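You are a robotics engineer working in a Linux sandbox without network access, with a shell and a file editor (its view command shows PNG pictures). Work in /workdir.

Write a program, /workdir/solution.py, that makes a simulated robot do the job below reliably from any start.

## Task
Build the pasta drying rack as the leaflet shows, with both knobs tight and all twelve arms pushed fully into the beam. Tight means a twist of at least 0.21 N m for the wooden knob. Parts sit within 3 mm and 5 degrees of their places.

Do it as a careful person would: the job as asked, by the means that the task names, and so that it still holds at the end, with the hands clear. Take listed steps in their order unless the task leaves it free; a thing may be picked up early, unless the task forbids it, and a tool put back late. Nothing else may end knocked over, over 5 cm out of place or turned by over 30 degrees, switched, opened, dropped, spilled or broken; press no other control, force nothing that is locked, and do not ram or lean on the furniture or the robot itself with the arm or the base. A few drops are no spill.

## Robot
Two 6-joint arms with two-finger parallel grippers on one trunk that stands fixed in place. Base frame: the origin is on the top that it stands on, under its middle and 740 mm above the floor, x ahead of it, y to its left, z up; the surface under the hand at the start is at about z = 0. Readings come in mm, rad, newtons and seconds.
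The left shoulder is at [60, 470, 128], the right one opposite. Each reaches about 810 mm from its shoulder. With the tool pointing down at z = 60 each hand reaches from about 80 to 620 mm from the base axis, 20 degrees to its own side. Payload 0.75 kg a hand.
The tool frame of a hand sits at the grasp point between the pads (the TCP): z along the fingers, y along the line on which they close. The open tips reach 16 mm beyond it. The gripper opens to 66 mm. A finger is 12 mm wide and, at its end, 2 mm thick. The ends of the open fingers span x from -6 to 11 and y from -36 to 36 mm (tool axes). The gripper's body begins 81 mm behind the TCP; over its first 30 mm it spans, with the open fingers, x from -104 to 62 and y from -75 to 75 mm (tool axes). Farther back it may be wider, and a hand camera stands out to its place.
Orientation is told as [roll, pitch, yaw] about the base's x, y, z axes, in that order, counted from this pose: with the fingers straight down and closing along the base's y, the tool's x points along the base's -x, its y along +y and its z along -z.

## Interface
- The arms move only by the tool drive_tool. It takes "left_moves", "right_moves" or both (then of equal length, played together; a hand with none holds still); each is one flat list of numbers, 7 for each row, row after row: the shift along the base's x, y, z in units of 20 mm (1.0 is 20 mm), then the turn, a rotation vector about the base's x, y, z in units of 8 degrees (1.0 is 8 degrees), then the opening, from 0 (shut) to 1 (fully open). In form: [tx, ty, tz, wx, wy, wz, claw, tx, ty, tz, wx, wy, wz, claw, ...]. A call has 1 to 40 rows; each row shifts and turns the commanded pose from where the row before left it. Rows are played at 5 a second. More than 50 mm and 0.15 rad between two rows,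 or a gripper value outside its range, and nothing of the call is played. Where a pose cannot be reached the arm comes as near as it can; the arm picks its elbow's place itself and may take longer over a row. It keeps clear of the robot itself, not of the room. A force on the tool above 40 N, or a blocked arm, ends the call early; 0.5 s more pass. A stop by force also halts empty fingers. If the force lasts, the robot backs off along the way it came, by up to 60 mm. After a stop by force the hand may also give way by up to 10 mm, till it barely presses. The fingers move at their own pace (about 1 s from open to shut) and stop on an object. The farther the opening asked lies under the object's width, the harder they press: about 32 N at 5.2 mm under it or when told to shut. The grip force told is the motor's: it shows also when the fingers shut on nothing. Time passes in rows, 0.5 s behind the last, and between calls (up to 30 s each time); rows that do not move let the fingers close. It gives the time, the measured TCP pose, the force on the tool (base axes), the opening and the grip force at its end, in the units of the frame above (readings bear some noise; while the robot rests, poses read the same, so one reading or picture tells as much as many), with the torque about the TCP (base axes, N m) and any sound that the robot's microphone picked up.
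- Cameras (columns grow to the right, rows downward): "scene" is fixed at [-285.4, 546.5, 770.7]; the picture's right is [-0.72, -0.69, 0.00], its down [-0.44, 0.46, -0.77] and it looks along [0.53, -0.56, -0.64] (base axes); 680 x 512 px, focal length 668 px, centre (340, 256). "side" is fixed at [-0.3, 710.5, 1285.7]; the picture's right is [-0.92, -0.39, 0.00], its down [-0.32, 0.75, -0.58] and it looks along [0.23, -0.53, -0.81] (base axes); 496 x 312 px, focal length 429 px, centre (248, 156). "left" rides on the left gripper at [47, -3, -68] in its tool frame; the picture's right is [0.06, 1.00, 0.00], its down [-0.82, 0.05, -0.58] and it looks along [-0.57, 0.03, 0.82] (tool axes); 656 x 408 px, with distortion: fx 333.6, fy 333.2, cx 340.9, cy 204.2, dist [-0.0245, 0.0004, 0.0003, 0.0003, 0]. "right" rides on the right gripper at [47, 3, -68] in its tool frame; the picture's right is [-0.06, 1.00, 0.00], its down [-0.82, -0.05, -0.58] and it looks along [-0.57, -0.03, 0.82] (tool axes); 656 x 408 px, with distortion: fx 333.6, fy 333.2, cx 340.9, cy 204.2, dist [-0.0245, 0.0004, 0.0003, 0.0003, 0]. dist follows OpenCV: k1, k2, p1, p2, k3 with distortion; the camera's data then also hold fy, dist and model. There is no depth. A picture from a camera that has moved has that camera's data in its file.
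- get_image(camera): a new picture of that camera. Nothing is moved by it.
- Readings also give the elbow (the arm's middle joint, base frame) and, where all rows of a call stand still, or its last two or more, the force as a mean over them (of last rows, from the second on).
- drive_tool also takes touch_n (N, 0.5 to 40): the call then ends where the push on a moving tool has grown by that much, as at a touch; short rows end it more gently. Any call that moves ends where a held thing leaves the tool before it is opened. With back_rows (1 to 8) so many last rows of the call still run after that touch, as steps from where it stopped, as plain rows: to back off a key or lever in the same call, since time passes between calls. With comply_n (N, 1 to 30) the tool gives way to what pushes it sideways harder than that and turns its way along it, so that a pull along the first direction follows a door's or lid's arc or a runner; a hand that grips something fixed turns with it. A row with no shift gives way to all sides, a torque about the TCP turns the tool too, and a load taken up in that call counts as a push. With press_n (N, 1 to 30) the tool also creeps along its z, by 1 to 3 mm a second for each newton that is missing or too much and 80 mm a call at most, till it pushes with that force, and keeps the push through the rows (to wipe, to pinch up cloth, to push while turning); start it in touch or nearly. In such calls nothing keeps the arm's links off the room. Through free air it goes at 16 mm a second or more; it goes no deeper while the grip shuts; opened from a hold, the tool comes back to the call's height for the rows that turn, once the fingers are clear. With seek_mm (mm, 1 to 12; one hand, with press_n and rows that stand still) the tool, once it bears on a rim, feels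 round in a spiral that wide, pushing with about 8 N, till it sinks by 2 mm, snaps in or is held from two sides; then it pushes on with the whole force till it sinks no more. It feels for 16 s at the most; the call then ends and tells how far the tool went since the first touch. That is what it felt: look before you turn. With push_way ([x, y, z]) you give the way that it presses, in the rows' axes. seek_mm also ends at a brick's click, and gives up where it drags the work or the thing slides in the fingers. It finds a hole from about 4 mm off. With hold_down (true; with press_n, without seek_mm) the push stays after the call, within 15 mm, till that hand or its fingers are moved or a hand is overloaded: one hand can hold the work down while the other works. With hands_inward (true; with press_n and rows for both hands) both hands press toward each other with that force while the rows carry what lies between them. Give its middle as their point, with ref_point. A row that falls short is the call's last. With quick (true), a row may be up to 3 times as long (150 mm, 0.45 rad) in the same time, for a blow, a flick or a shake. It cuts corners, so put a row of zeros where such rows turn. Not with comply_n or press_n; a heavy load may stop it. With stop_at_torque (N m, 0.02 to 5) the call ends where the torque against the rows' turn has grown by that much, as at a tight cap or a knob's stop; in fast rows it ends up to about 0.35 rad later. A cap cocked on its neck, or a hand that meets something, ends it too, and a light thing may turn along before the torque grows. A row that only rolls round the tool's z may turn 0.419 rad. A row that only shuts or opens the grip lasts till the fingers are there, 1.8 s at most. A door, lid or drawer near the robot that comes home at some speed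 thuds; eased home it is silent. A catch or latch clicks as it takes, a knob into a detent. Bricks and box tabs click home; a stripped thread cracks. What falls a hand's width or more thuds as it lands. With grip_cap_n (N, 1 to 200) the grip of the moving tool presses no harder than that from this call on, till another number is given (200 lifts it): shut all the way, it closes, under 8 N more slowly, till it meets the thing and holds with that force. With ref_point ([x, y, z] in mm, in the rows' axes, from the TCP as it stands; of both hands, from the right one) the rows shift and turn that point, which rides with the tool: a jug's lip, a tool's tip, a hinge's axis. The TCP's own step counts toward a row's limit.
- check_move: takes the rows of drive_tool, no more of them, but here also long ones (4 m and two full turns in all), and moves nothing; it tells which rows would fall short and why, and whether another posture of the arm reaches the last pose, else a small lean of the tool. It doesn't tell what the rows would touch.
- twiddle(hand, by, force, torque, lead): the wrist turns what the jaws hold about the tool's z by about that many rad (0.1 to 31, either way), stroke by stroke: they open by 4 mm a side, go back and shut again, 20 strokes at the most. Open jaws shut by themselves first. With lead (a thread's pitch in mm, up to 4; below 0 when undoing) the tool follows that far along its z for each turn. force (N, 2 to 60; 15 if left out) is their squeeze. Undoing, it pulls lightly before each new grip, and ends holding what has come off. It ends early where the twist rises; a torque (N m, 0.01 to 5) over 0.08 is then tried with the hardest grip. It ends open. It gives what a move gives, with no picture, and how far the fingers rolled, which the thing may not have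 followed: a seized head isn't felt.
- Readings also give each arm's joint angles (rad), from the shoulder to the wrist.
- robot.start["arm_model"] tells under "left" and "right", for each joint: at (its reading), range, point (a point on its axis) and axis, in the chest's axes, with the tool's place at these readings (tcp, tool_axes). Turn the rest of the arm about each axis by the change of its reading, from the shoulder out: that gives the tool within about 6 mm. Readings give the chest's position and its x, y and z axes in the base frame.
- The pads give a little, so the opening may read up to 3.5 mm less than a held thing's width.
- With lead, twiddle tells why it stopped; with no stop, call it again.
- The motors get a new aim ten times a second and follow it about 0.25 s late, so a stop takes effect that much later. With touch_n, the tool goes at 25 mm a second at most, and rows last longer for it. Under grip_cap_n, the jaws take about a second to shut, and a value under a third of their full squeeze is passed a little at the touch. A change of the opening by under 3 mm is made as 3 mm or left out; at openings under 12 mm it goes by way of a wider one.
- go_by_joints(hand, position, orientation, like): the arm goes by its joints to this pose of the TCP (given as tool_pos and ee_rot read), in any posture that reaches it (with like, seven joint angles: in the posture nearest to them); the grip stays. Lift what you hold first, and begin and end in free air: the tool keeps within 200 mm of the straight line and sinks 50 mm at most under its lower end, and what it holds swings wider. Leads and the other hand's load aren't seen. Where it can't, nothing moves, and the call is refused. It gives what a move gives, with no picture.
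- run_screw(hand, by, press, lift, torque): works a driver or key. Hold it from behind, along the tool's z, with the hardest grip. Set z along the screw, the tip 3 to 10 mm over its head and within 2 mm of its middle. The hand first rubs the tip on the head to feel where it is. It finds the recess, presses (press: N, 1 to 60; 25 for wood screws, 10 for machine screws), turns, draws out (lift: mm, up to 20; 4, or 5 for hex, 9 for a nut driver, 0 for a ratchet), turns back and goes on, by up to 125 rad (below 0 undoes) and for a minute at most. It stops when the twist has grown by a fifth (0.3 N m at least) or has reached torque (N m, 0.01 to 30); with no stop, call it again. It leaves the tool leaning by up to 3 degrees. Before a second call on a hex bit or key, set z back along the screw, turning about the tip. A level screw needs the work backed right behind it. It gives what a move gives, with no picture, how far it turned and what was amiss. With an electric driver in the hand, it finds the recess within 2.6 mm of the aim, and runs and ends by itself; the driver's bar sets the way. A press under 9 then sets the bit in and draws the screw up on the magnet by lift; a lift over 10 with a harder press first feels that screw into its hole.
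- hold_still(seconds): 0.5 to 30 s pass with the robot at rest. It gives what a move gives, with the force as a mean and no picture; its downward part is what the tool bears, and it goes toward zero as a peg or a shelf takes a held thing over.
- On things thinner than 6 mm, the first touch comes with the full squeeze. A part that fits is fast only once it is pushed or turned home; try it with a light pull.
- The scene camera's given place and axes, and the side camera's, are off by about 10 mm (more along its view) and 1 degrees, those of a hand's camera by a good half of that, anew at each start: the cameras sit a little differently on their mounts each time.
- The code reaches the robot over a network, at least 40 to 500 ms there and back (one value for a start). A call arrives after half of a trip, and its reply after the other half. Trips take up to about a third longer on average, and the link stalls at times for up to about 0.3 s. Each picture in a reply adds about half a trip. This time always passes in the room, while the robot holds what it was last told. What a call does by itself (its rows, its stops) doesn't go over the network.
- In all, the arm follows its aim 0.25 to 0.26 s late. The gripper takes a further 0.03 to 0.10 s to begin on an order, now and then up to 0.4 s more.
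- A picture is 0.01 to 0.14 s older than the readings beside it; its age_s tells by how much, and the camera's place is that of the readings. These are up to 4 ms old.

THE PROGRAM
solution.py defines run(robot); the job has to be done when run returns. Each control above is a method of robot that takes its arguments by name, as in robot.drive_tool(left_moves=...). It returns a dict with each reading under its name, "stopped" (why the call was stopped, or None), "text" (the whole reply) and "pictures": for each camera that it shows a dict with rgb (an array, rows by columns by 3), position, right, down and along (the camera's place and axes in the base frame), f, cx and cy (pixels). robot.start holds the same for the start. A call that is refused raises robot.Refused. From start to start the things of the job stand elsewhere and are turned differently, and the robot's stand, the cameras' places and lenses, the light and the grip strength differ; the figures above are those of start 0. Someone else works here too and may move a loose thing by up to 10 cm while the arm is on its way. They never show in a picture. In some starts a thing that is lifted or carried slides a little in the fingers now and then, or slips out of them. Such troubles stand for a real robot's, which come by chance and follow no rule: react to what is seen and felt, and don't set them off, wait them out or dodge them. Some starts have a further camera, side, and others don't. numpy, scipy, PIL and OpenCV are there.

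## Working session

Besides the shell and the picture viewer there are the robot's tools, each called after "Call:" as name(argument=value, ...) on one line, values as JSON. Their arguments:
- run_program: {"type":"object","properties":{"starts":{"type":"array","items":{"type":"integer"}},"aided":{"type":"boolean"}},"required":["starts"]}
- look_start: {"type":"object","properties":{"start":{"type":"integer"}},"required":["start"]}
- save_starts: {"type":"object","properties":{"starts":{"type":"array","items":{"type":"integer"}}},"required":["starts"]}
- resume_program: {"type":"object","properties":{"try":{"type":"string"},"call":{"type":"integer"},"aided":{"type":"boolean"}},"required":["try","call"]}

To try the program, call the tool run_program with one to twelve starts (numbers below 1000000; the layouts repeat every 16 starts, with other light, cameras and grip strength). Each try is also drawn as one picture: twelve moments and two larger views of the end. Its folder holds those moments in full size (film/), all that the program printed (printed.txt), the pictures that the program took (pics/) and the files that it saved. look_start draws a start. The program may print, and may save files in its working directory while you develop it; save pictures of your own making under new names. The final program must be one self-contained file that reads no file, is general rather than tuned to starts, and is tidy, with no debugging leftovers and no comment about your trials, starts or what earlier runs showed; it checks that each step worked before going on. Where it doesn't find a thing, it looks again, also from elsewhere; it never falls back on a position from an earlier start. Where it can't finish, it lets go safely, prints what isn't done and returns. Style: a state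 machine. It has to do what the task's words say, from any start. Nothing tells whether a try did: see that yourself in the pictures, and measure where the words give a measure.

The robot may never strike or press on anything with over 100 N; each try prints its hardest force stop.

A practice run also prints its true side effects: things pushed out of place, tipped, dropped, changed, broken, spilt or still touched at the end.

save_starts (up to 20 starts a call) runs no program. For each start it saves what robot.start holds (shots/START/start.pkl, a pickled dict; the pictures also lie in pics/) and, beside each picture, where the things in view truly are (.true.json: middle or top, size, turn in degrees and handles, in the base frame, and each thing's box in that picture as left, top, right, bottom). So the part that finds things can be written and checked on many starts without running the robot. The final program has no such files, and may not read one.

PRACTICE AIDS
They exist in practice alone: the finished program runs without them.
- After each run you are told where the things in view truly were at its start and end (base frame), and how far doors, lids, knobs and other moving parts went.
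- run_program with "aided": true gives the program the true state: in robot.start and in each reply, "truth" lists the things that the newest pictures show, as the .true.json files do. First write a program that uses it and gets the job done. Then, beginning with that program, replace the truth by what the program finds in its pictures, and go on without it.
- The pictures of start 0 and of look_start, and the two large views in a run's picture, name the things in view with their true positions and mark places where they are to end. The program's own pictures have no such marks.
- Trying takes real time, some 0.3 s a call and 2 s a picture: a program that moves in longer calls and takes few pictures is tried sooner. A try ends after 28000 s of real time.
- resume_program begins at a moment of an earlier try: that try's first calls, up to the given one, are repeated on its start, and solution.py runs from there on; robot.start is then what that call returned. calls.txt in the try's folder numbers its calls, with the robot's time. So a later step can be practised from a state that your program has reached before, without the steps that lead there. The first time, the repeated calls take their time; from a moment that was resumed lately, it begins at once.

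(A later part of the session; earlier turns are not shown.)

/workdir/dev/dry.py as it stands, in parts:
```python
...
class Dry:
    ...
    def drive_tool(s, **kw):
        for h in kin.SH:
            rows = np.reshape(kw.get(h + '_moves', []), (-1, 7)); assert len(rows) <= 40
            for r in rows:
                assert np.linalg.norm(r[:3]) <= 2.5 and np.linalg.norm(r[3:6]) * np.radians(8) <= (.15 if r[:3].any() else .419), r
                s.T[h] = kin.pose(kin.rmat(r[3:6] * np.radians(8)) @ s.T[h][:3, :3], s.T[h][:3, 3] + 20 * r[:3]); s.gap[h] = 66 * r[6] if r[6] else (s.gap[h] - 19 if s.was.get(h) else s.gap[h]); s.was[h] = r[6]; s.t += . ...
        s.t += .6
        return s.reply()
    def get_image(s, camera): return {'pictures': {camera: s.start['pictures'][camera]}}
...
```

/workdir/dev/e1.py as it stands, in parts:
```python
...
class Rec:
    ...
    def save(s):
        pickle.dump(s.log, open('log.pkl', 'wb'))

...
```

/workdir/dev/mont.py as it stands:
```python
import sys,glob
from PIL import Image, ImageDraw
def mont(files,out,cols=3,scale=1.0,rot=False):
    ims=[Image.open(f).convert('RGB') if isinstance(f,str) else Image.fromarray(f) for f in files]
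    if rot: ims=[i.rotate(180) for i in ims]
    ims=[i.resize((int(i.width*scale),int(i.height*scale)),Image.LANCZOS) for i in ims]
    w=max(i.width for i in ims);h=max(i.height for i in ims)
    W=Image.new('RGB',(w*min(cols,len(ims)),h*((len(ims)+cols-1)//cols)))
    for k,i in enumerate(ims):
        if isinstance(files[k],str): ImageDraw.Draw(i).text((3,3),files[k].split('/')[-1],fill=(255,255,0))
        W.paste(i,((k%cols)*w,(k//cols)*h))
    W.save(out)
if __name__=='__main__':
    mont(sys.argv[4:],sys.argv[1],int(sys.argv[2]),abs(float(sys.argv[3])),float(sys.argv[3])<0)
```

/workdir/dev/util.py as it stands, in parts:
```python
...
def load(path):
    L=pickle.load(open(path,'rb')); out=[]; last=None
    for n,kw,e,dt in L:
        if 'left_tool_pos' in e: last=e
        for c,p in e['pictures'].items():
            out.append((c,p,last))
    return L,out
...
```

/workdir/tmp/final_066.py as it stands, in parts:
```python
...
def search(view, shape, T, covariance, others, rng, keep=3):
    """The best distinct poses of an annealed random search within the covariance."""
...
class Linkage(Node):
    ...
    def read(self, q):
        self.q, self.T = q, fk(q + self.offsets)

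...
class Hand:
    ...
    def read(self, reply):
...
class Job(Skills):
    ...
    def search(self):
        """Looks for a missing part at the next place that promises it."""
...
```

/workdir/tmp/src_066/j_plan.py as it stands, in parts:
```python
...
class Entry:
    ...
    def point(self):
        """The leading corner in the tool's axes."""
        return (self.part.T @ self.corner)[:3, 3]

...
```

View /workdir/tmp/a.png

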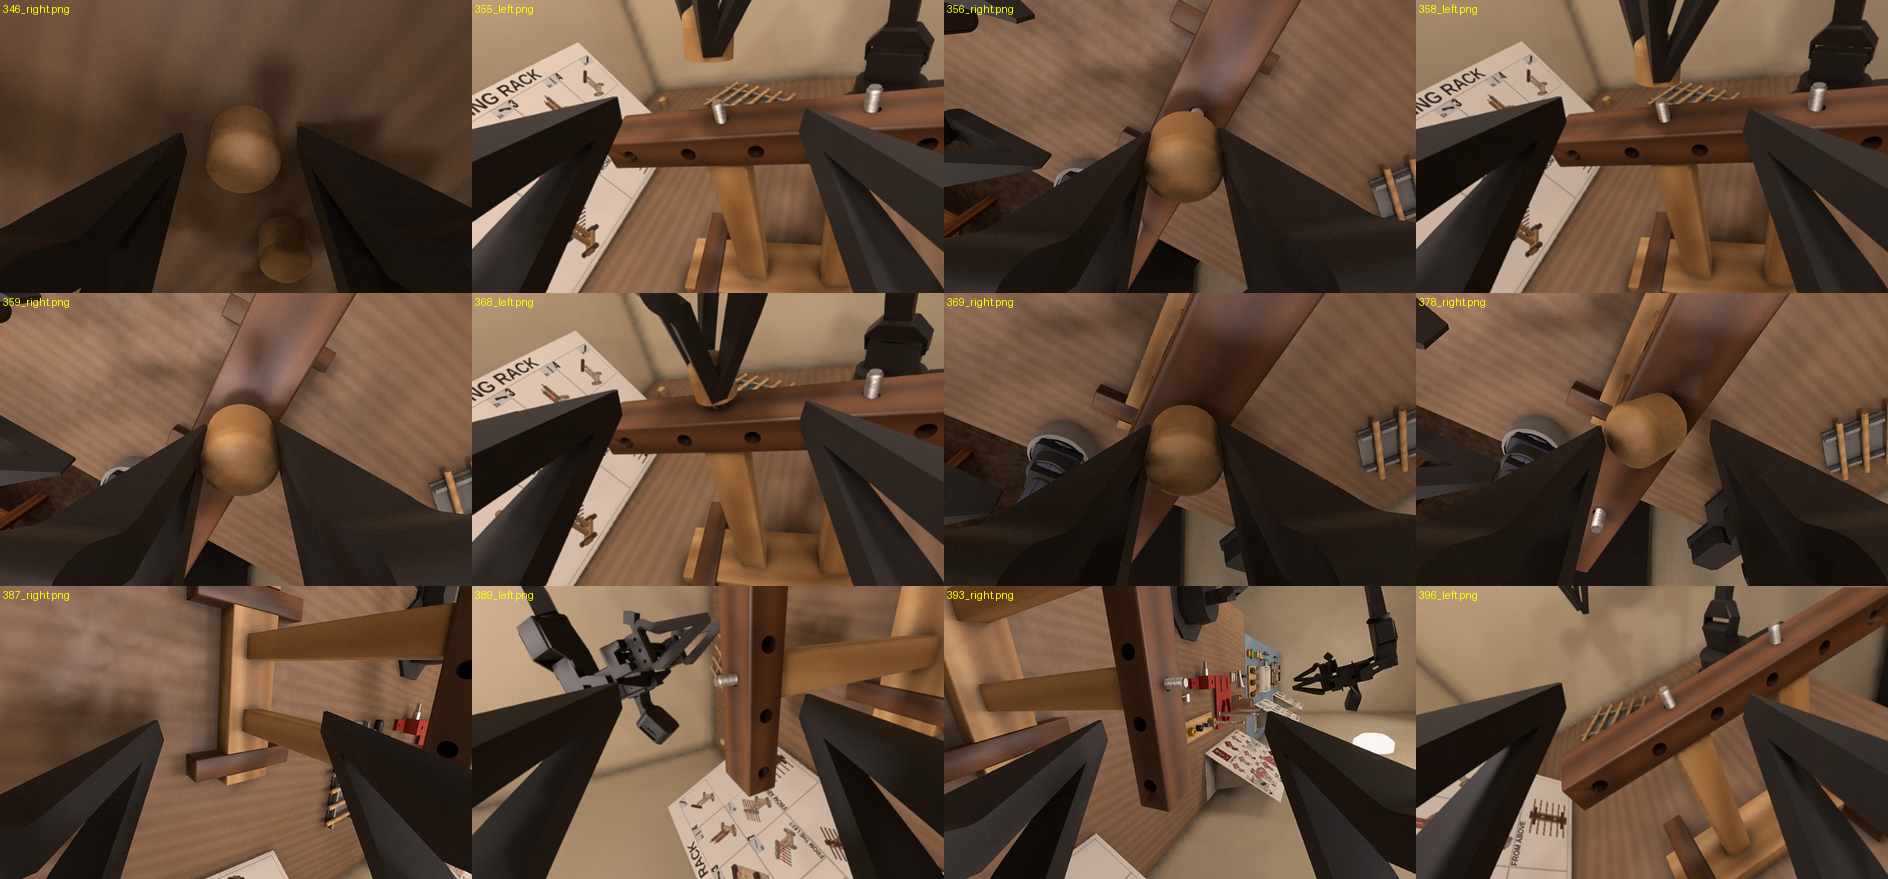

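```bash
cd /workdir && python3 - <<'E'
from PIL import Image, ImageDraw
import json
P='runs/066_start137/pics/'
ims=[]
for n,box in (('358_left',(260,20,420,200)),('368_left',(260,20,420,200)),('369_right',(250,110,410,290)),('378_right',(240,90,400,270))):
    im=Image.open(P+n+'.png').convert('RGB').crop(box).resize((480,540),Image.LANCZOS)
    im=im.point(lambda v:min(255,int(255*(v/255)**0.7)))
    ImageDraw.Draw(im).text((3,3),n,fill=(255,255,0)); ims.append(im)
    print(n,json.load(open(P+n+'.json')))
M=Image.new('RGB',(1920,540))
for i,c in enumerate(ims): M.paste(c,(i*480,0))
M.save('tmp/a.png')
E
sed -n '/^ENTRIES/,/^class Plan/p' src/j_plan.py | head -120; grep -n "knob" src/b_shapes.py
```

```text
358_left {'position': [224.5, 57.1, 343.0], 'right': [-0.9301, -0.2389, -0.2791], 'down': [0.0479, 0.6743, -0.7369], 'along': [0.3643, -0.6987, -0.6157], 'f': 333.6, 'cx': 340.9, 'cy': 204.2, 'fy': 333.2, 'dist': [-0.0245, 0.0004, 0.0003, 0.0003, 0], 'model': 'radial', 'age_s': 0.04}
368_left {'position': [224.7, 56.9, 339.8], 'right': [-0.9309, -0.2375, -0.2775], 'down': [0.045, 0.6793, -0.7325], 'along': [0.3625, -0.6943, -0.6216], 'f': 333.6, 'cx': 340.9, 'cy': 204.2, 'fy': 333.2, 'dist': [-0.0245, 0.0004, 0.0003, 0.0003, 0], 'model': 'radial', 'age_s': 0.032}
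369_right {'position': [325.9, -59.8, 352.5], 'right': [0.4893, -0.8719, -0.0189], 'down': [-0.69, -0.4003, 0.603], 'along': [-0.5334, -0.2821, -0.7975], 'f': 333.6, 'cx': 340.9, 'cy': 204.2, 'fy': 333.2, 'dist': [-0.0245, 0.0004, 0.0003, 0.0003, 0], 'model': 'radial', 'age_s': 0.041}
378_right {'position': [324.9, -56.4, 367.3], 'right': [0.5131, -0.8581, -0.0201], 'down': [-0.6833, -0.4225, 0.5954], 'along': [-0.5194, -0.2918, -0.8031], 'f': 333.6, 'cx': 340.9, 'cy': 204.2, 'fy': 333.2, 'dist': [-0.0245, 0.0004, 0.0003, 0.0003, 0], 'model': 'radial', 'age_s': 0.028}
ENTRIES = {
    'foot': ((0, 0, 0), (15, 35, 0), (0, 180), [
        ((-4, 5, 17), (-5, 12, 0), (0, 0, 0)),
        ((-4, 5, 6), (-5, 12, 0), (0, 0, 0)),
        ((-4, -1.5, 6), (-5, 12, 0), (0, 0, 0)),
        ((-4, -1.5, -3.5), (0, 12, 0), (0, 0, 0)),
        ((2, 1.5, -3.5), (0, 12, 0), (0.2, 0, 0)),
        ((2.5, -1, -3.5), (0, 12, 0), (0.2, 0, 0)),
        ((3, -1, -3.5), (-1, 0, 0), (0.2, 0, -0.5)),
        ((1.5, 0, -3.5), (0, 0, 2), (0, 0, -1)),
        ((1, 0, -3.5), (0, 0, -2), (0, 0, -1)),
        ((0.5, 0, -5), (0, 0, 0), (0, 0, -3))]),
    'post': ((-100 - TENON, 0, 0), (10, 10, 0), (0, 90, 180, 270), [
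        ((-4, -4, 9), (-12, 12, 0), (0, 0, 0)),
        ((-4, -4, -4), (-12, 12, 0), (0, 0, 0)),
        ((2.5, 2.5, -4.5), (-12, 12, 0), (0.15, 0.15, -0.3)),
        ((3, 3, -4), (0, 0, 0), (0.15, 0.15, -0.3)),
        ((1.5, 1.5, -4), (0, 0, 3), (0, 0, -1)),
        ((1, 1, -4), (0, 0, -3), (0, 0, -1)),
        ((0, 0, -6), (0, 0, 0), (0, 0, -2))]),
    'beam': ((0, 0, -13), (4, 0, 0), (90, 270), [
        ((2.5, 0, 9), (0, 20, 0), (0, 0, 0)),
        ((2.5, 0, -1.5), (0, 20, 0), (0, 0, -1)),
        ((0.5, 2, -1.5), (0, 20, 0), (0, 0, -1)),
        ((-2.5, -2, -2), (0, 20, 0), (-0.2, 0, -1)),
        ((-6, 0, -2), (0, 20, 0), (-0.3, 0, -1)),
        ((-6, 0, -3), (0, 0, 0), (-0.3, 0, -1)),
        ((-5, 0, -3.5), (0, 0, 2), (0, 0, -1)),
        ((-5, 0, -3.5), (0, 0, -2), (0, 0, -1)),
        ((0, 0, -6), (0, 0, 0), (0, 0, -2))]),
    'knob': ((0, 0, -11), (4, 0, 0), range(0, 360, 45), [
        ((2.5, 0, 9), (0, 15, 0), (0, 0, 0)),
        ((2.5, 0, -1), (0, 15, 0), (0, 0, -1)),
        ((0.5, 1.5, -1), (0, 15, 0), (0, 0, -1)),
        ((-2, -1.5, -1.5), (0, 15, 0), (-0.2, 0, -1)),
        ((-5, 0, -1.5), (0, 15, 0), (-0.2, 0, -1)),
        ((-5, 0, -2), (0, 0, 0), (-0.2, 0, -1)),
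        ((0, 0, -4), (0, 0, 0), (0, 0, -2))]),
    'arm': ((-75, 0, 0), (5, 0, 0), (90,), [
        ((-3, 0, 9), (0, 15, 0), (0, 0, 0)),
        ((-3, 0, -3), (0, 15, 0), (0, 0, -1)),
        ((-1, 1.5, -4), (0, 15, 0), (0, 0, -1)),
        ((1, -1.5, -4), (0, 15, 0), (0.2, 0, -1)),
        ((2, 0, -4), (0, 15, 0), (0.2, 0, -1)),
        ((2, 0, -5), (0, 0, 0), (0.2, 0, -1)),
        ((0, 0, -8), (0, 0, 0), (0, 0, -2))])}


class Entry:
    """One way round of leading a held part into its seat."""

    def __init__(self, room, plan, seat, turn):
        self.hand, self.part, self.goal, self.seat, self.depth = plan.hand, plan.part, plan.goal, seat, seat.depth
        self.holder, self.posts = room.all(seat.holder)[0], room.all('post')
        self.eyes, self.untouched = [self.hand], None
        face, corner, _, self.steps = ENTRIES[seat.kind]
        axes = frame(-seat.way, EY if seat.way[2] else -EZ) @ rz(turn * DEG)
        self.home = pose(axes, apply(seat.T, face)) @ shift(*corner)
        self.corner = inv(plan.goal) @ self.home

    @property
    def mouth(self):
        """Where the leading corner enters the seat. The beam has to meet the studs, however the posts lean."""
        T = self.holder.world
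        if self.part.kind == 'beam':
            near, far = sorted((apply(post.T, (100 + STUD, 0, 0)) for post in self.posts), key=lambda tip: tip[0])
            T = T @ pose(rz((far - near)[1] / (2 * POST_X)), (far + near) * [0.5, 0.5, 0])
        return T @ self.home @ shift(z=self.depth)

    @property
    def yielded(self):
        """How far the seat has given way since the part first touched it."""
        return max(-between(self.untouched, self.mouth)[2], 0)

    @property
    def point(self):
        """The leading corner in the tool's axes."""
        return (self.part.T @ self.corner)[:3, 3]

    @property
    def hover(self):
        """The tool's pose before the entry. An arm is held high, or the fingers would hide the beam."""
        return self.tool((-25, 0, 20) if self.part.kind == 'arm' else (0, 0, 30), self.steps[0][1])

    def tool(self, place, tilt=(0, 0, 0)):
        return self.mouth @ pose(rmat(np.multiply(tilt, DEG)), place) @ inv(self.part.T @ self.corner)

    def push(self, force):
        return self.mouth[:3, :3] @ force

    def offset(self):
        """Where the leading corner is, from the mouth of the seat."""
        return between(self.mouth, self.part.world @ self.corner)

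    def sunk(self):
        """How deep the part is in its seat. For the beam, the stud counts that is less far in."""
        offset = self.offset()
        return -offset[2] - (POST_X * abs(offset[3]) if self.part.kind == 'beam' else 0)


def jaws(width):
    """How wide the fingers stand before they close on something of this width."""
    return min(width + 18, 2.2 * width)


def grasp_at(x, z, lean, pad):
    """The tool pose from above that leans along x and has the spot `pad` mm along its fingers at (x, 0, z)."""
    return pose(ry(np.pi - lean * DEG), (x, 0, z)) @ shift(-3, 0, -pad)


def grasps(kind, T, makeshift=False):
    """The ways to take a part that lies at T: tool poses in the part's axes, and what speaks against each.

    Makeshift ones, with the very tips and also off its middle, only serve to lay it elsewhere."""
    ways = []
    if kind == 'knob':
        sides = ([pose(rz(turn * DEG), EZ) for turn in range(0, 360, 30)]
                 + [pose(rx(k * np.pi / 2), 3 * EZ) for k in (-1, 1)])
        tools = np.array([side @ grasp_at(0, 0, lean, 10 + 2 * makeshift) @ shift(3) for side in sides
                          for lean in range(0, 360, 15)])
108:def knob_shape():
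148:          'knob': knob_shape(), 'arm': arm_shape(), 'leaflet': leaflet_shape()}
```

View /workdir/tmp/a.png

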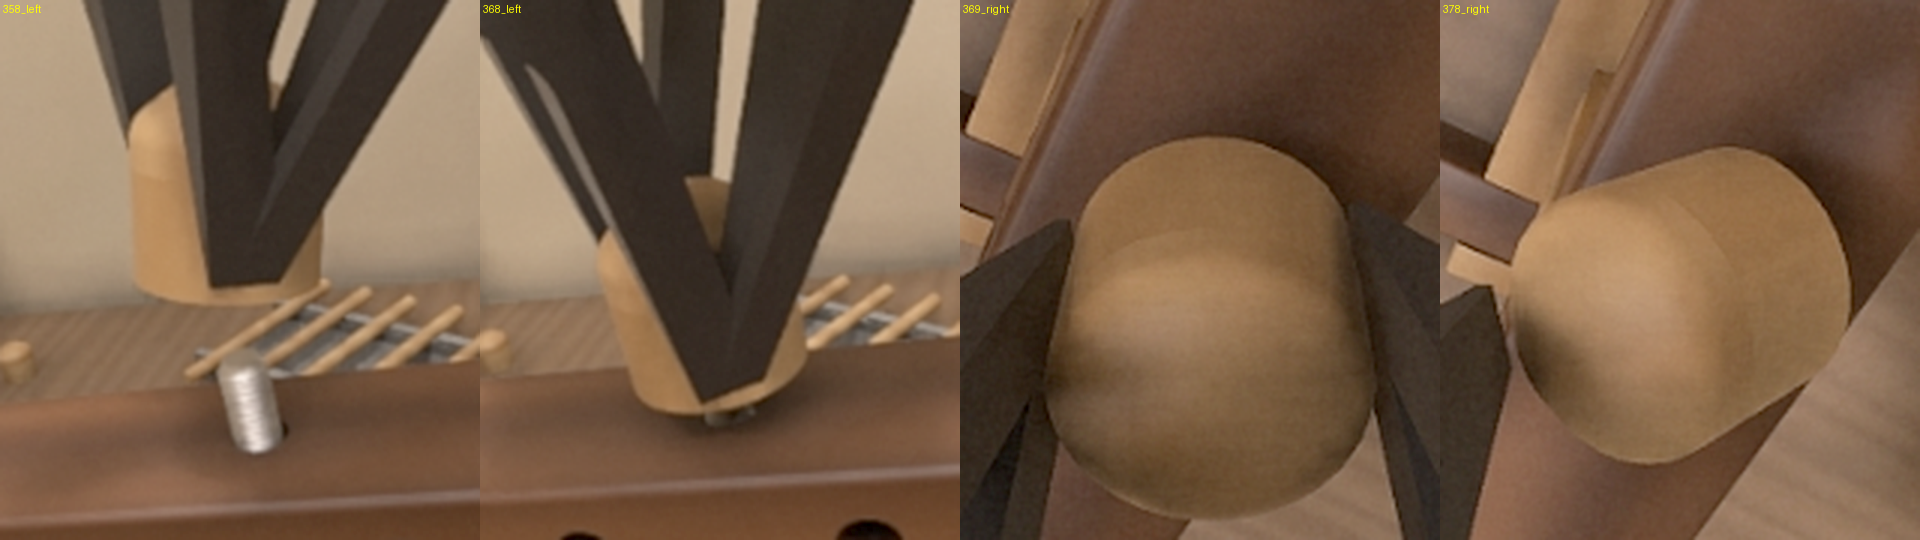

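```bash
cd /workdir && cat > solution.py <<'E'
import numpy as np
def run(robot):
    for k in ('right_tool_pos','right_ee_rot','right_joint angles','right_ft_force','right_finger_gap','left_tool_pos'):
        print(k, robot.start[k])
    robot.get_image(camera='left'); robot.get_image(camera='right')
    robot.drive_tool(left_moves=[0,0,-0.9,0,0,0,1]*3+[0,0,0,0,0,0,1])
    robot.get_image(camera='left')
E
P=runs/066_start129/pics; ls $P/*.png | tail -420 | tr '\n' ' ' | sed 's#runs/066_start129/pics/##g; s#.png##g; s#_left#l#g; s#_right#r#g' | cut -c600-
```

```text
60r 1162r 1164r 1166r 1172l 1173r 1175l 1176r 1183l 1184r 1186l 1187r 1189l 1190r 1192l 1193r 1195l 1196r 1198l 1199r 1201l 1202r 1204l 1205r 1207l 1208r 1211l 1212r 1218r 1220r 1222r 1224r 1227r 1229r 1231r 1233r 1235r 1237r 1239r 1241r 1247l 1248r 1250l 1251r 1260l 1261r 1263l 1264r 1269r 126l 1274r 1277l 1280r 1282r 1284r 1286r 1288r 1290r 1292r 1295l 1298r 1300r 1302r 1308r 130r 1310r 1312r 1314r 1317r 1319r 1321r 1323r 1328l 132r 1331r 1333r 1335r 1338l 1341r 1343r 1345r 134r 141l 142r 144l 145r 154l 155r 161r 169l 173r 175r 177r 184l 185r 187l 188r 194l 195r 201l 202r 208l 211l 213l 215l 222r 223l 225r 226l 231r 232l 237r 238l 244r 247r 249r 251r 256r 258r 260r 262r 264r 268r 272l 274l 276l 282l 287l 290r 292r 294r 301l 302r 304l 305r 313l 314r 323l 324r 329l 333r 335r 337r 343l 344r 347l 348r 355l 356r 358l 359r 361l 362r 371l 372r 374l 375r 377l 378r 385l 386r 388l 389r 391l 393r 402l 403r 405l 406r 412r 417r 420r 422r 424r 426r 428r 435l 436r 438l 439r 448l 449r 458r 469r 479r 490r 501r 512r 525r 561r 597r 617l 620l 623r 625r 627r 632r 637r 639r 641r 643r 650l 651r 653l 654r 662l 663r 671r 683r 694r 705r 715r 726r 741r 788r 802l 804l 808l 810l 812l 819r 820l 822r 823l 829r 830l 832r 833l 835r 836l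 838r 839l 845l 847l 849l 852l 858r 859l 861r 862l 868r 869l 871r 872l 874r 875l 877r 878l 884l 886l 888l 890l 898r 899l 901r 902l 909r 910l 912r 913l 915r 916l 918r 919l 925l 928l 930l 932l 939r 940l 942r 943l 950r 951l 953r 954l 956r 957l 959r 960l 966l 969l 971l 973l 979r 980l 982r 983l 991r 992l 994r 995l 997r 998l 
```

Call:
resume_program(try="066_start137", call=327)

```text
start 137: the program ran to its end; ended at 558 s after 4 calls; force stops 0; side effects: pr knob0 is still touched; picture: runs/067_start137/film.png
truly, at the start (base frame, mm): rack base middle [375.0, -184.0, 15.0], turned -85.0 degrees; cross foot middle [346.0, 25.0, 15.0], turned -4.0 degrees; rack post middle [362.0, -63.0, 15.0], turned -84.0 degrees; cross foot middle [291.0, -345.0, 15.0], turned 177.0 degrees; rack post middle [341.0, -280.0, 15.0], turned -85.0 degrees; rack beam middle [149.0, 96.0, 13.0], turned -164.0 degrees; drying arm middle [312.0, 236.0, 19.0], turned -85.0 degrees; drying arm middle [352.0, 240.0, 19.0], turned -85.0 degrees; drying arm middle [392.0, 243.0, 19.0], turned -85.0 degrees; drying arm middle [432.0, 246.0, 19.0], turned -85.0 degrees; drying arm middle [472.0, 250.0, 19.0], turned -85.0 degrees; drying arm middle [512.0, 253.0, 19.0], turned -85.0 degrees; drying arm middle [284.0, -479.0, 19.0], turned -119.0 degrees; drying arm middle [319.0, -499.0, 19.0], turned -119.0 degrees; drying arm middle [354.0, -518.0, 19.0], turned -119.0 degrees; drying arm middle [390.0, -537.0, 19.0], turned -119.0 degrees
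truly, at the end (base frame, mm): rack base middle [237.0, -83.0, 15.0], turned -85.0 degrees; cross foot middle [133.0, -92.0, 15.0], turned -85.0 degrees; rack post middle [191.0, -86.0, 139.0], turned -85.0 degrees; cross foot middle [342.0, -74.0, 15.0], turned 95.0 degrees; rack post middle [283.0, -79.0, 139.0], turned 5.0 degrees; rack beam middle [237.0, -82.0, 243.0], turned 94.0 degrees; drying arm middle [312.0, 236.0, 19.0], turned -85.0 degrees; drying arm middle [352.0, 240.0, 19.0], turned -85.0 degrees; drying arm middle [392.0, 243.0, 19.0], turned -85.0 degrees; drying arm middle [432.0, 246.0, 19.0], turned -85.0 degrees; drying arm middle [472.0, 250.0, 19.0], turned -85.0 degrees; drying arm middle [512.0, 253.0, 19.0], turned -85.0 degrees; drying arm middle [284.0, -479.0, 19.0], turned -119.0 degrees; drying arm middle [319.0, -499.0, 19.0], turned -119.0 degrees; drying arm middle [354.0, -518.0, 19.0], turned -119.0 degrees; drying arm middle [390.0, -537.0, 19.0], turned -119.0 degrees
right_tool_pos [282.0, -81.9, 284.9]
right_ee_rot [-0.023, -0.033, -2.569]
right_joint angles [1.037, 0.387, 0.0, 0.838, 0.037, 1.934, -2.665]
right_ft_force [12.0, 17.5, 9.5]
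right_finger_gap 26.6
left_tool_pos [254.9, -0.5, 289.2]
```

Call:
resume_program(try="066_start137", call=330)

```text
start 137: the program ran to its end; ended at 564 s after 4 calls; force stops 0; side effects: pr knob0 is still touched; picture: runs/068_start137/film.png
truly, at the start (base frame, mm): rack base middle [375.0, -184.0, 15.0], turned -85.0 degrees; cross foot middle [346.0, 25.0, 15.0], turned -4.0 degrees; rack post middle [362.0, -63.0, 15.0], turned -84.0 degrees; cross foot middle [291.0, -345.0, 15.0], turned 177.0 degrees; rack post middle [341.0, -280.0, 15.0], turned -85.0 degrees; rack beam middle [149.0, 96.0, 13.0], turned -164.0 degrees; drying arm middle [312.0, 236.0, 19.0], turned -85.0 degrees; drying arm middle [352.0, 240.0, 19.0], turned -85.0 degrees; drying arm middle [392.0, 243.0, 19.0], turned -85.0 degrees; drying arm middle [432.0, 246.0, 19.0], turned -85.0 degrees; drying arm middle [472.0, 250.0, 19.0], turned -85.0 degrees; drying arm middle [512.0, 253.0, 19.0], turned -85.0 degrees; drying arm middle [284.0, -479.0, 19.0], turned -119.0 degrees; drying arm middle [319.0, -499.0, 19.0], turned -119.0 degrees; drying arm middle [354.0, -518.0, 19.0], turned -119.0 degrees; drying arm middle [390.0, -537.0, 19.0], turned -119.0 degrees
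truly, at the end (base frame, mm): rack base middle [237.0, -83.0, 15.0], turned -85.0 degrees; cross foot middle [133.0, -92.0, 15.0], turned -85.0 degrees; rack post middle [191.0, -86.0, 139.0], turned -85.0 degrees; cross foot middle [342.0, -74.0, 15.0], turned 95.0 degrees; rack post middle [282.0, -78.0, 139.0], turned 5.0 degrees; rack beam middle [237.0, -81.0, 243.0], turned 95.0 degrees; drying arm middle [312.0, 236.0, 19.0], turned -85.0 degrees; drying arm middle [352.0, 240.0, 19.0], turned -85.0 degrees; drying arm middle [392.0, 243.0, 19.0], turned -85.0 degrees; drying arm middle [432.0, 246.0, 19.0], turned -85.0 degrees; drying arm middle [472.0, 250.0, 19.0], turned -85.0 degrees; drying arm middle [512.0, 253.0, 19.0], turned -85.0 degrees; drying arm middle [284.0, -479.0, 19.0], turned -119.0 degrees; drying arm middle [319.0, -499.0, 19.0], turned -119.0 degrees; drying arm middle [354.0, -518.0, 19.0], turned -119.0 degrees; drying arm middle [390.0, -537.0, 19.0], turned -119.0 degrees
right_tool_pos [282.2, -80.6, 287.8]
right_ee_rot [-0.035, 0.004, -1.641]
right_joint angles [1.038, 0.391, 0.0, 0.822, 0.035, 1.939, 2.691]
right_ft_force [-1.5, -3.5, -2.5]
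right_finger_gap 26.6
left_tool_pos [254.8, -0.6, 288.7]
```

```bash
cd /workdir && cp tmp/final_066.py solution.py && ls runs/067_start137/pics runs/068_start137/pics | grep png | tr '\n' ' ' && python3 - <<'E'
from PIL import Image, ImageDraw
import glob
ims=[]
for r in ('067','068'):
    fs=sorted(glob.glob(f'runs/{r}_start137/pics/*.png'))[-3:]
    for f in fs:
        im=Image.open(f).convert('RGB')
        box=(180,0,500,300)
        im=im.crop(box).resize((640,600),Image.LANCZOS).point(lambda v:min(255,int(255*(v/255)**0.7)))
        ImageDraw.Draw(im).text((3,3),f,fill=(255,255,0)); ims.append(im)
M=Image.new('RGB',(1920,1200))
for i,c in enumerate(ims): M.paste(c,(i%3*640,i//3*600))
M.save('tmp/a.png')
E
```

```text
370_right.png 371_left.png 372_right.png 374_left.png 375_left.png 376_right.png 378_left.png 
```

View /workdir/tmp/a.png

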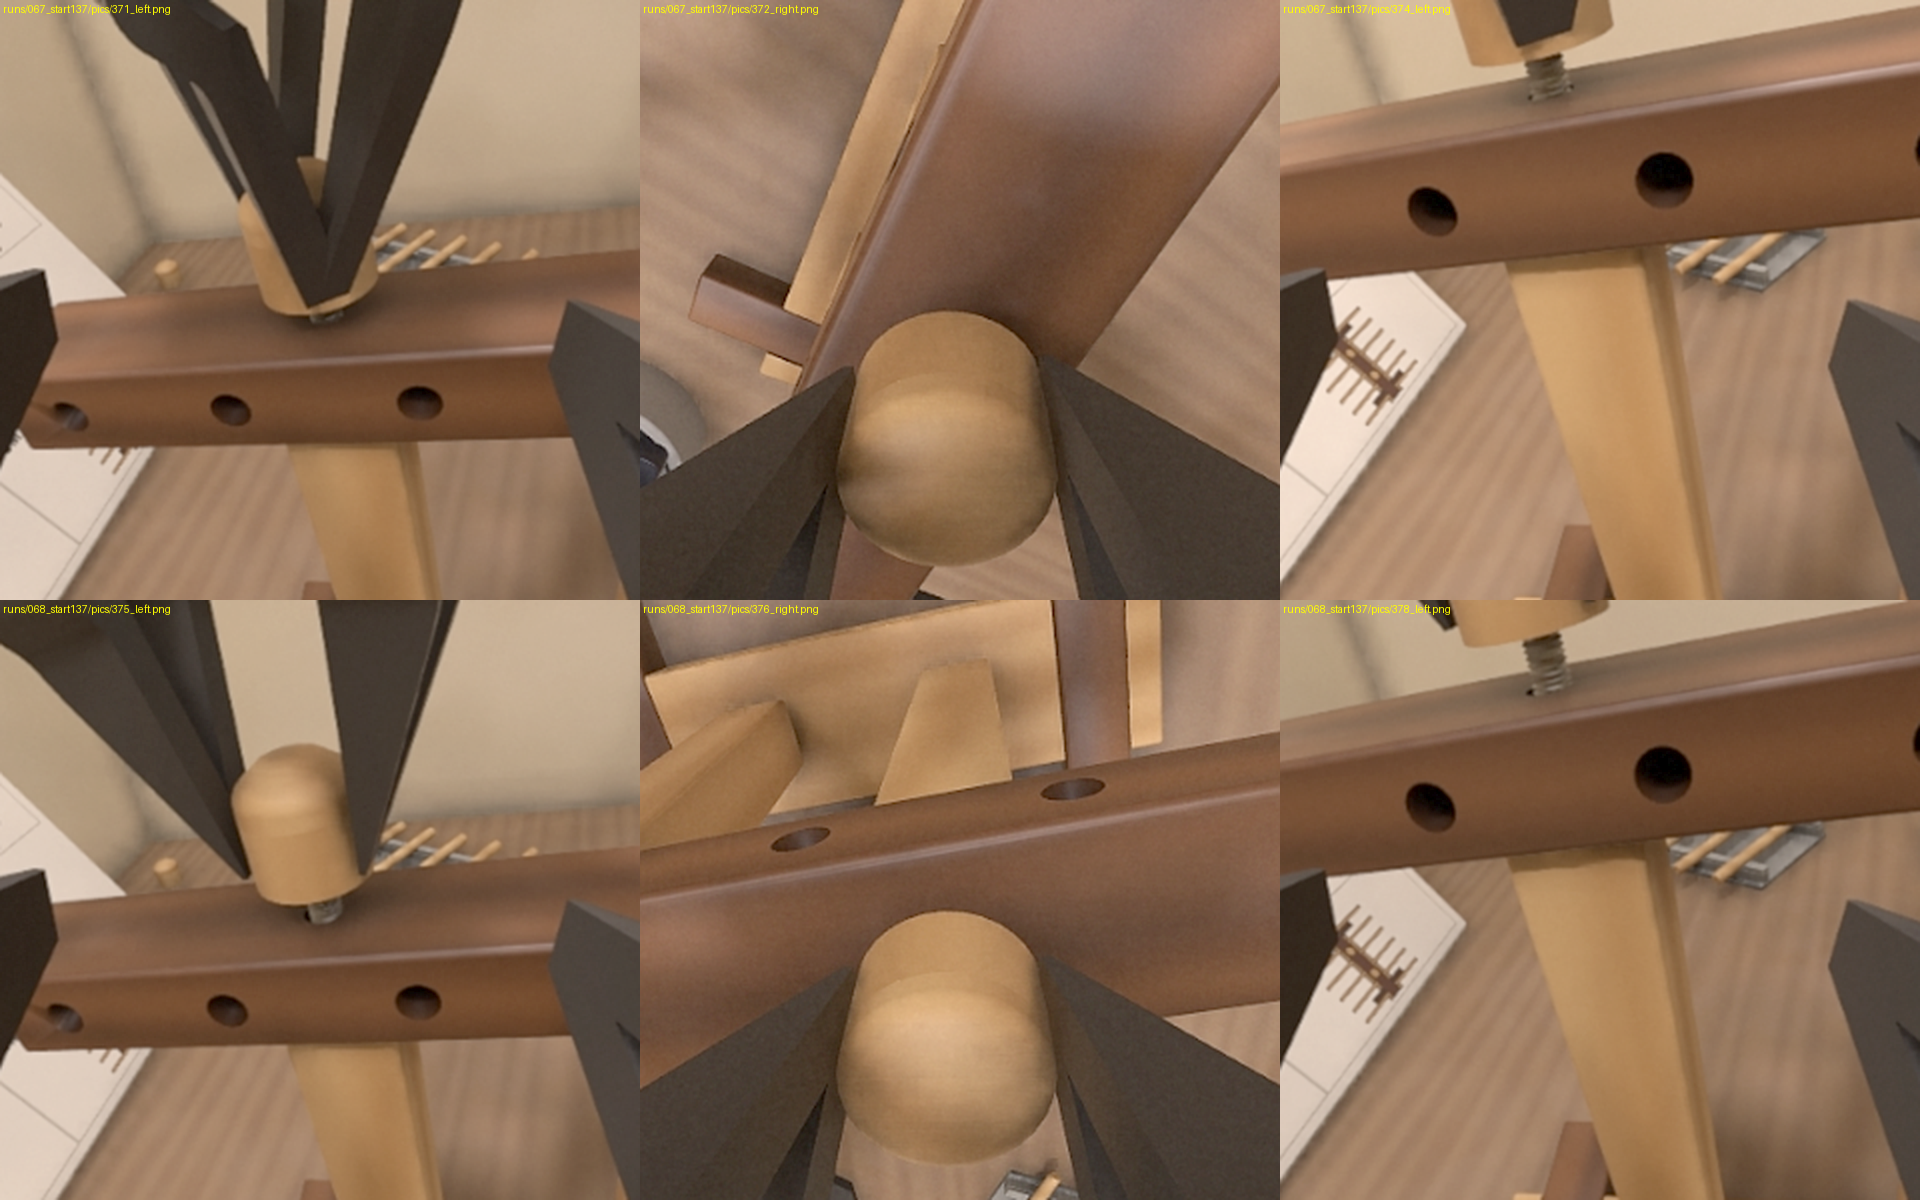

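```bash
cd /workdir && cat > solution.py <<'E'
def run(robot):
    for k in ('right_tool_pos','right_ee_rot','right_joint angles','right_ft_force'):
        print(k, robot.start[k])
E
cat dev/harness.py | head -70; ls runs | sed 's/_start.*//' | sort -u | tail -22 | while read r; do echo -n "$r:$(ls runs | grep -c "^${r}_"):$(ls runs/${r}_*/ | grep -c 'pkl\|npz') "; done
```

```text
# ================= dev harness
import pickle, time, sys, io, base64, zlib, traceback, types, os
np.set_printoptions(precision=2, suppress=True, linewidth=200)
class Dev:
    out = None; n = 0; log = []; view = None; im = None; truth = []; save_pics = True
def say(*a):
    if Dev.out is None: Dev.out = open('notes.txt', 'w')
    print(Dev.n, *a, file=Dev.out, flush=True)
def flush_picture():
    if Dev.im is not None and Dev.save_pics:
        cv2.imwrite('v%04d_%s.jpg' % (Dev.at, Dev.view.name), Dev.im[..., ::-1], [cv2.IMWRITE_JPEG_QUALITY, 92])
    Dev.im = None
def paint(v, fit, good=(0, 255, 0)):
    if Dev.view is not v or Dev.im is None:
        flush_picture(); Dev.view = v; Dev.at = Dev.n
        Dev.im = cv2.resize((255 * (v.rgb / 255.) ** .75).astype(np.uint8), None, fx=1.5, fy=1.5, interpolation=cv2.INTER_CUBIC)
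    if fit.count:
        for (u, w), h in zip(v.project(apply(fit.T, fit.outline.points)), fit.hit):
            cv2.circle(Dev.im, (int(round((u + .5) * 1.5 - .5)), int(round((w + .5) * 1.5 - .5))), 1, good if h > .3 else (255, 0, 0), -1)
def six(xi): return '[%.1f %.1f %.1f | %.1f %.1f %.1f]' % (*xi[:3], *(np.asarray(xi[3:]) / DEG))
def note(what, *a):
    if what == 'follow':
        v, part, fit, T, steady, wider = a
        paint(v, fit, (0, 255, 0) if steady else (255, 160, 0))
        say('  follow', v.name, part.kind, part.index.start // 6, 'n%d s%.2f p%.2f e%.2f' % (fit.count, fit.support, fit.proof, min(fit.ends, default=9)), 'ok' if steady else 'NO', 'WIDER' * bool(wider), six(between(T, fit.T)),
            'chi %.0f' % v.belief.surprise(v.camera, part, fit, v.noise(part.kind, T)) if fit.count else '')
    elif what == 'fingers':
        v, hand, fit, T = a; paint(v, fit, (0, 200, 255))
        say('  fingers', hand.name, 'n%d s%.2f' % (fit.count, fit.support), six(between(T, fit.T)))
    elif what == 'candidate':
        v, kind, fit, rest, image = a; v.stats = ''; ok = fit.count and v.convincing(kind, fit, image) and (v.stands_out(kind, fit.T, image) or abs(rest[2, 3] - 45) < 2)
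        if ok: paint(v, fit, (255, 255, 255))
        if fit.support > .7: say('  candidate', v.name, kind, rest[:3, 3].round(), 's%.2f p%.2f fill %.2f %s share %.2f' % (fit.support, fit.proof, v.filled(kind, fit.T, image), v.stats, v.share(SHAPES[kind], fit.T)[1]), 'FOUND' * bool(ok))
    elif what == 'settle':
        hand, miss, T = a; say('  settle', hand.name, six(np.r_[T[:3, :3] @ miss[:3], T[:3, :3] @ miss[3:]]))
    elif what == 'checkpoint': checkpoint(*a)
    else: say(what, *a)
class Pick(pickle.Pickler):
    def persistent_id(s, o):
        if isinstance(o, Rec): return 'robot'
        if isinstance(o, (type, types.FunctionType)) and globals().get(o.__name__) is o and o.__module__ == Dev.__module__: return o.__name__
def checkpoint(job, tag=''):
    b = io.BytesIO(); Pick(b, 1).dump(job)
    open('c%04d.pkl' % Dev.n, 'wb').write(zlib.compress(b.getvalue()))
def restore(blob, robot):
    class Un(pickle.Unpickler):
        def persistent_load(s, k): return robot if k == 'robot' else globals()[k]
    return Un(io.BytesIO(zlib.decompress(blob))).load()
class Rec:
    def __init__(s, robot):
        s.robot = robot; s.start = robot.start; s.Refused = robot.Refused; s.add('start', {}, robot.start)
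    def add(s, n, kw, r):
        e = {k: v for k, v in r.items() if k != 'pictures'}
        e['pictures'] = {c: dict(p, rgb=None) for c, p in r.get('pictures', {}).items()}
        Dev.log.append((Dev.n, n, kw, e))
        if r.get('truth'): Dev.truth = r['truth']
    def __getattr__(s, n):
        def f(**kw):
            Dev.n += 1
            r = getattr(s.robot, n)(**kw); s.add(n, kw, r)
            if n == 'get_image': say('picture', kw['camera']); return r
            hs = [h for h in ('left', 'right') if h + '_moves' in kw or kw.get('hand') == h]
            extra = [l for l in r['text'].split('\n') if not l.startswith(('left_', 'right_', 'clock', 'chest', 'truth')) and 'joints allow' not in l]
            say(n, {k: (len(v) // 7 if 'moves' in k else np.round(v, 2).tolist() if isinstance(v, (list, float)) else v) for k, v in kw.items()}, 't%.1f' % r['clock'],
                *['p%s F%s M%s gap%.1f' % (r[h + '_tool_pos'], r[h + '_ft_force'], r[h + '_torque'], r[h + '_finger_gap']) for h in hs], ' / '.join(extra)[:600])
            return r
        return f
def run(robot):
    Dev.n = RESUME_AT
047:12:1188 048:12:989 049:12:806 050:12:12 051:12:1278 052:12:1256 053:1:0 054:12:1275 055:1:4 056:1:4 057:1:4 058:12:0 059:1:108 060:1:0 061:1:0 062:1:0 063:12:0 064:1:20 065:1:1 066:12:0 067:1:0 068:1:0 
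```

Call:
resume_program(try="066_start137", call=328)

```text
start 137: the program ran to its end; ended at 558 s after 0 calls; force stops 0; side effects: pr knob0 is still touched; picture: runs/069_start137/film.png
truly, at the start (base frame, mm): rack base middle [375.0, -184.0, 15.0], turned -85.0 degrees; cross foot middle [346.0, 25.0, 15.0], turned -4.0 degrees; rack post middle [362.0, -63.0, 15.0], turned -84.0 degrees; cross foot middle [291.0, -345.0, 15.0], turned 177.0 degrees; rack post middle [341.0, -280.0, 15.0], turned -85.0 degrees; rack beam middle [149.0, 96.0, 13.0], turned -164.0 degrees; drying arm middle [312.0, 236.0, 19.0], turned -85.0 degrees; drying arm middle [352.0, 240.0, 19.0], turned -85.0 degrees; drying arm middle [392.0, 243.0, 19.0], turned -85.0 degrees; drying arm middle [432.0, 246.0, 19.0], turned -85.0 degrees; drying arm middle [472.0, 250.0, 19.0], turned -85.0 degrees; drying arm middle [512.0, 253.0, 19.0], turned -85.0 degrees; drying arm middle [284.0, -479.0, 19.0], turned -119.0 degrees; drying arm middle [319.0, -499.0, 19.0], turned -119.0 degrees; drying arm middle [354.0, -518.0, 19.0], turned -119.0 degrees; drying arm middle [390.0, -537.0, 19.0], turned -119.0 degrees
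truly, at the end (base frame, mm): rack base middle [237.0, -83.0, 15.0], turned -85.0 degrees; cross foot middle [133.0, -92.0, 15.0], turned -85.0 degrees; rack post middle [191.0, -86.0, 139.0], turned -85.0 degrees; cross foot middle [342.0, -74.0, 15.0], turned 95.0 degrees; rack post middle [283.0, -79.0, 139.0], turned 5.0 degrees; rack beam middle [237.0, -82.0, 243.0], turned 95.0 degrees; drying arm middle [312.0, 236.0, 19.0], turned -85.0 degrees; drying arm middle [352.0, 240.0, 19.0], turned -85.0 degrees; drying arm middle [392.0, 243.0, 19.0], turned -85.0 degrees; drying arm middle [432.0, 246.0, 19.0], turned -85.0 degrees; drying arm middle [472.0, 250.0, 19.0], turned -85.0 degrees; drying arm middle [512.0, 253.0, 19.0], turned -85.0 degrees; drying arm middle [284.0, -479.0, 19.0], turned -119.0 degrees; drying arm middle [319.0, -499.0, 19.0], turned -119.0 degrees; drying arm middle [354.0, -518.0, 19.0], turned -119.0 degrees; drying arm middle [390.0, -537.0, 19.0], turned -119.0 degrees
right_tool_pos [282.4, -80.8, 286.2]
right_ee_rot [-0.024, -0.028, -2.576]
right_joint angles [1.037, 0.389, 0.0, 0.831, 0.037, 1.934, -2.658]
right_ft_force [-1.5, -3.1, 0.1]
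```

Call:
resume_program(try="066_start137", call=329)

```text
start 137: the program ran to its end; ended at 559 s after 0 calls; force stops 0; side effects: pr knob0 is still touched; picture: runs/070_start137/film.png
truly, at the start (base frame, mm): rack base middle [375.0, -184.0, 15.0], turned -85.0 degrees; cross foot middle [346.0, 25.0, 15.0], turned -4.0 degrees; rack post middle [362.0, -63.0, 15.0], turned -84.0 degrees; cross foot middle [291.0, -345.0, 15.0], turned 177.0 degrees; rack post middle [341.0, -280.0, 15.0], turned -85.0 degrees; rack beam middle [149.0, 96.0, 13.0], turned -164.0 degrees; drying arm middle [312.0, 236.0, 19.0], turned -85.0 degrees; drying arm middle [352.0, 240.0, 19.0], turned -85.0 degrees; drying arm middle [392.0, 243.0, 19.0], turned -85.0 degrees; drying arm middle [432.0, 246.0, 19.0], turned -85.0 degrees; drying arm middle [472.0, 250.0, 19.0], turned -85.0 degrees; drying arm middle [512.0, 253.0, 19.0], turned -85.0 degrees; drying arm middle [284.0, -479.0, 19.0], turned -119.0 degrees; drying arm middle [319.0, -499.0, 19.0], turned -119.0 degrees; drying arm middle [354.0, -518.0, 19.0], turned -119.0 degrees; drying arm middle [390.0, -537.0, 19.0], turned -119.0 degrees
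truly, at the end (base frame, mm): rack base middle [237.0, -83.0, 15.0], turned -85.0 degrees; cross foot middle [133.0, -92.0, 15.0], turned -85.0 degrees; rack post middle [191.0, -86.0, 139.0], turned -85.0 degrees; cross foot middle [342.0, -74.0, 15.0], turned 95.0 degrees; rack post middle [283.0, -79.0, 139.0], turned 5.0 degrees; rack beam middle [237.0, -82.0, 243.0], turned 94.0 degrees; drying arm middle [312.0, 236.0, 19.0], turned -85.0 degrees; drying arm middle [352.0, 240.0, 19.0], turned -85.0 degrees; drying arm middle [392.0, 243.0, 19.0], turned -85.0 degrees; drying arm middle [432.0, 246.0, 19.0], turned -85.0 degrees; drying arm middle [472.0, 250.0, 19.0], turned -85.0 degrees; drying arm middle [512.0, 253.0, 19.0], turned -85.0 degrees; drying arm middle [284.0, -479.0, 19.0], turned -119.0 degrees; drying arm middle [319.0, -499.0, 19.0], turned -119.0 degrees; drying arm middle [354.0, -518.0, 19.0], turned -119.0 degrees; drying arm middle [390.0, -537.0, 19.0], turned -119.0 degrees
right_tool_pos [282.1, -81.2, 288.0]
right_ee_rot [-0.024, -0.029, -2.578]
right_joint angles [1.037, 0.391, 0.0, 0.822, 0.037, 1.941, -2.656]
right_ft_force [-6.4, -12.3, -9.4]
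```

```bash
cd /workdir && cp tmp/final_066.py solution.py && cat > dev/t81.py <<'E'
import glob,re,sys,numpy as np
rows=[]
for f in sorted(glob.glob('runs/04[7-9]_*/notes.txt')+glob.glob('runs/05[1249]_*/notes.txt')) if len(sys.argv)<2 else sorted(glob.glob(f'runs/{sys.argv[1]}_*/notes.txt')):
    L=open(f).read().split('\n')
    for i,l in enumerate(L):
        if 'STATE fasten knob' in l:
            before=[x for x in L[:i] if ' drive_tool ' in x][-1]
            ent=[x for x in L[:i] if ' ENTER ' in x][-1]
            after=[x for x in L[i:i+400] if ' drive_tool ' in x][:6]
            z=lambda x: float(re.search(r' p\[([^\]]*)\]',x).group(1).split(',')[2])
            fz=lambda x: float(re.search(r' F\[([^\]]*)\]',x).group(1).split(',')[2])
            sunk=-float(ent.split('[')[1].split()[2])
            rows.append((f.split('/')[1],'left' in before,sunk,[round(z(x)-z(before),1) for x in after[:5]],[fz(x) for x in [before]+after[:4]]))
D=np.array([r[3] for r in rows]); S=np.array([r[2] for r in rows])
print(len(rows)); 
for p in (1,10,50,90,99,100): print(p,np.percentile(D,p,axis=0).round(1),np.percentile(S,p).round(1), np.percentile(np.array([r[4] for r in rows]),p,axis=0).round(1))
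for r in sorted(rows,key=lambda r:-r[3][2])[:14]: print(r)
E
python3 dev/t81.py; P=runs/066_start129/pics; python3 dev/mont.py tmp/a.png 4 0.72 $P/1172_left.png $P/1175_left.png $P/1211_left.png $P/1218_right.png $P/1220_right.png $P/1224_right.png $P/1229_right.png $P/1233_right.png $P/1241_right.png $P/1247_left.png $P/1250_left.png $P/1260_left.png $P/1263_left.png $P/1264_right.png $P/1274_right.png $P/1277_left.png
```

```text
120
1 [-2.5 -2.5 -3.7 -4.  -4.3] 3.2 [-13.1 -11.8 -11.9 -12.2 -15.9]
10 [-1.7 -1.7 -2.5 -2.5 -2.5] 4.4 [ -8.8  -9.9  -8.3  -9.4 -13.8]
50 [-0.2 -0.3 -1.  -1.  -0.9] 5.2 [ 8.2  1.8 -0.1 -1.6 -3.4]
90 [0.2 0.3 0.5 1.6 2. ] 6.4 [10.8  9.  11.7  6.   5.5]
99 [2.  3.4 2.8 4.4 5.6] 6.9 [11.6 12.1 14.8 13.3 13.3]
100 [3.8 3.9 3.3 7.3 7.4] 7.0 [12.1 17.3 15.8 13.5 13.5]
('047_start56', False, 4.8, [1.7, 3.5, 3.3, 7.3, 7.4], [10.1, -2.0, -9.9, 2.3, -10.6])
('054_start103', False, 6.5, [3.8, 3.9, 2.9, 2.9, 2.8], [8.0, -5.8, -2.4, -1.8, 6.0])
('054_start103', False, 5.1, [0.2, 0.2, 2.6, 4.2, 4.3], [9.8, 3.2, 6.3, 4.1, -10.3])
('051_start69', False, 6.5, [2.1, 2.2, 2.5, 2.6, 2.8], [7.6, -2.1, 5.9, -3.4, -5.9])
('051_start78', False, 4.9, [0.2, 3.0, 1.4, 2.1, 2.2], [9.8, 2.2, -10.2, 2.5, -3.5])
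('048_start23', False, 4.5, [0.2, -0.5, 1.3, 2.5, 2.7], [5.4, 9.1, 7.2, -1.8, -9.0])
('052_start82', False, 4.2, [-0.3, 1.5, 1.2, 1.6, 2.5], [9.9, -10.5, -10.1, -5.4, -10.2])
('052_start89', False, 5.0, [0.2, 0.3, 1.1, 4.2, 4.3], [9.9, -8.1, -5.6, -5.8, -9.5])
('054_start98', False, 5.1, [0.2, 0.2, 1.0, 3.8, 3.9], [10.8, 2.0, 6.9, 5.4, -10.6])
('054_start96', False, 4.3, [-0.1, 0.7, 0.9, 1.2, 1.5], [10.8, 10.5, -6.6, -3.8, -4.1])
('048_start24', False, 5.0, [-0.2, 1.7, 0.8, 2.8, 3.1], [8.6, -9.1, -10.4, -2.6, -9.6])
('052_start84', False, 5.4, [-1.2, -1.2, 0.8, 4.4, 5.9], [11.1, 5.8, -0.7, -7.4, -10.0])
('054_start98', False, 5.2, [0.2, 0.2, 0.5, 0.7, 0.7], [6.7, 5.6, -4.3, -2.9, -5.7])
('052_start87', False, 5.4, [0.0, -0.1, 0.3, 0.3, 0.4], [10.4, -7.1, 3.3, -2.7, -4.4])
```

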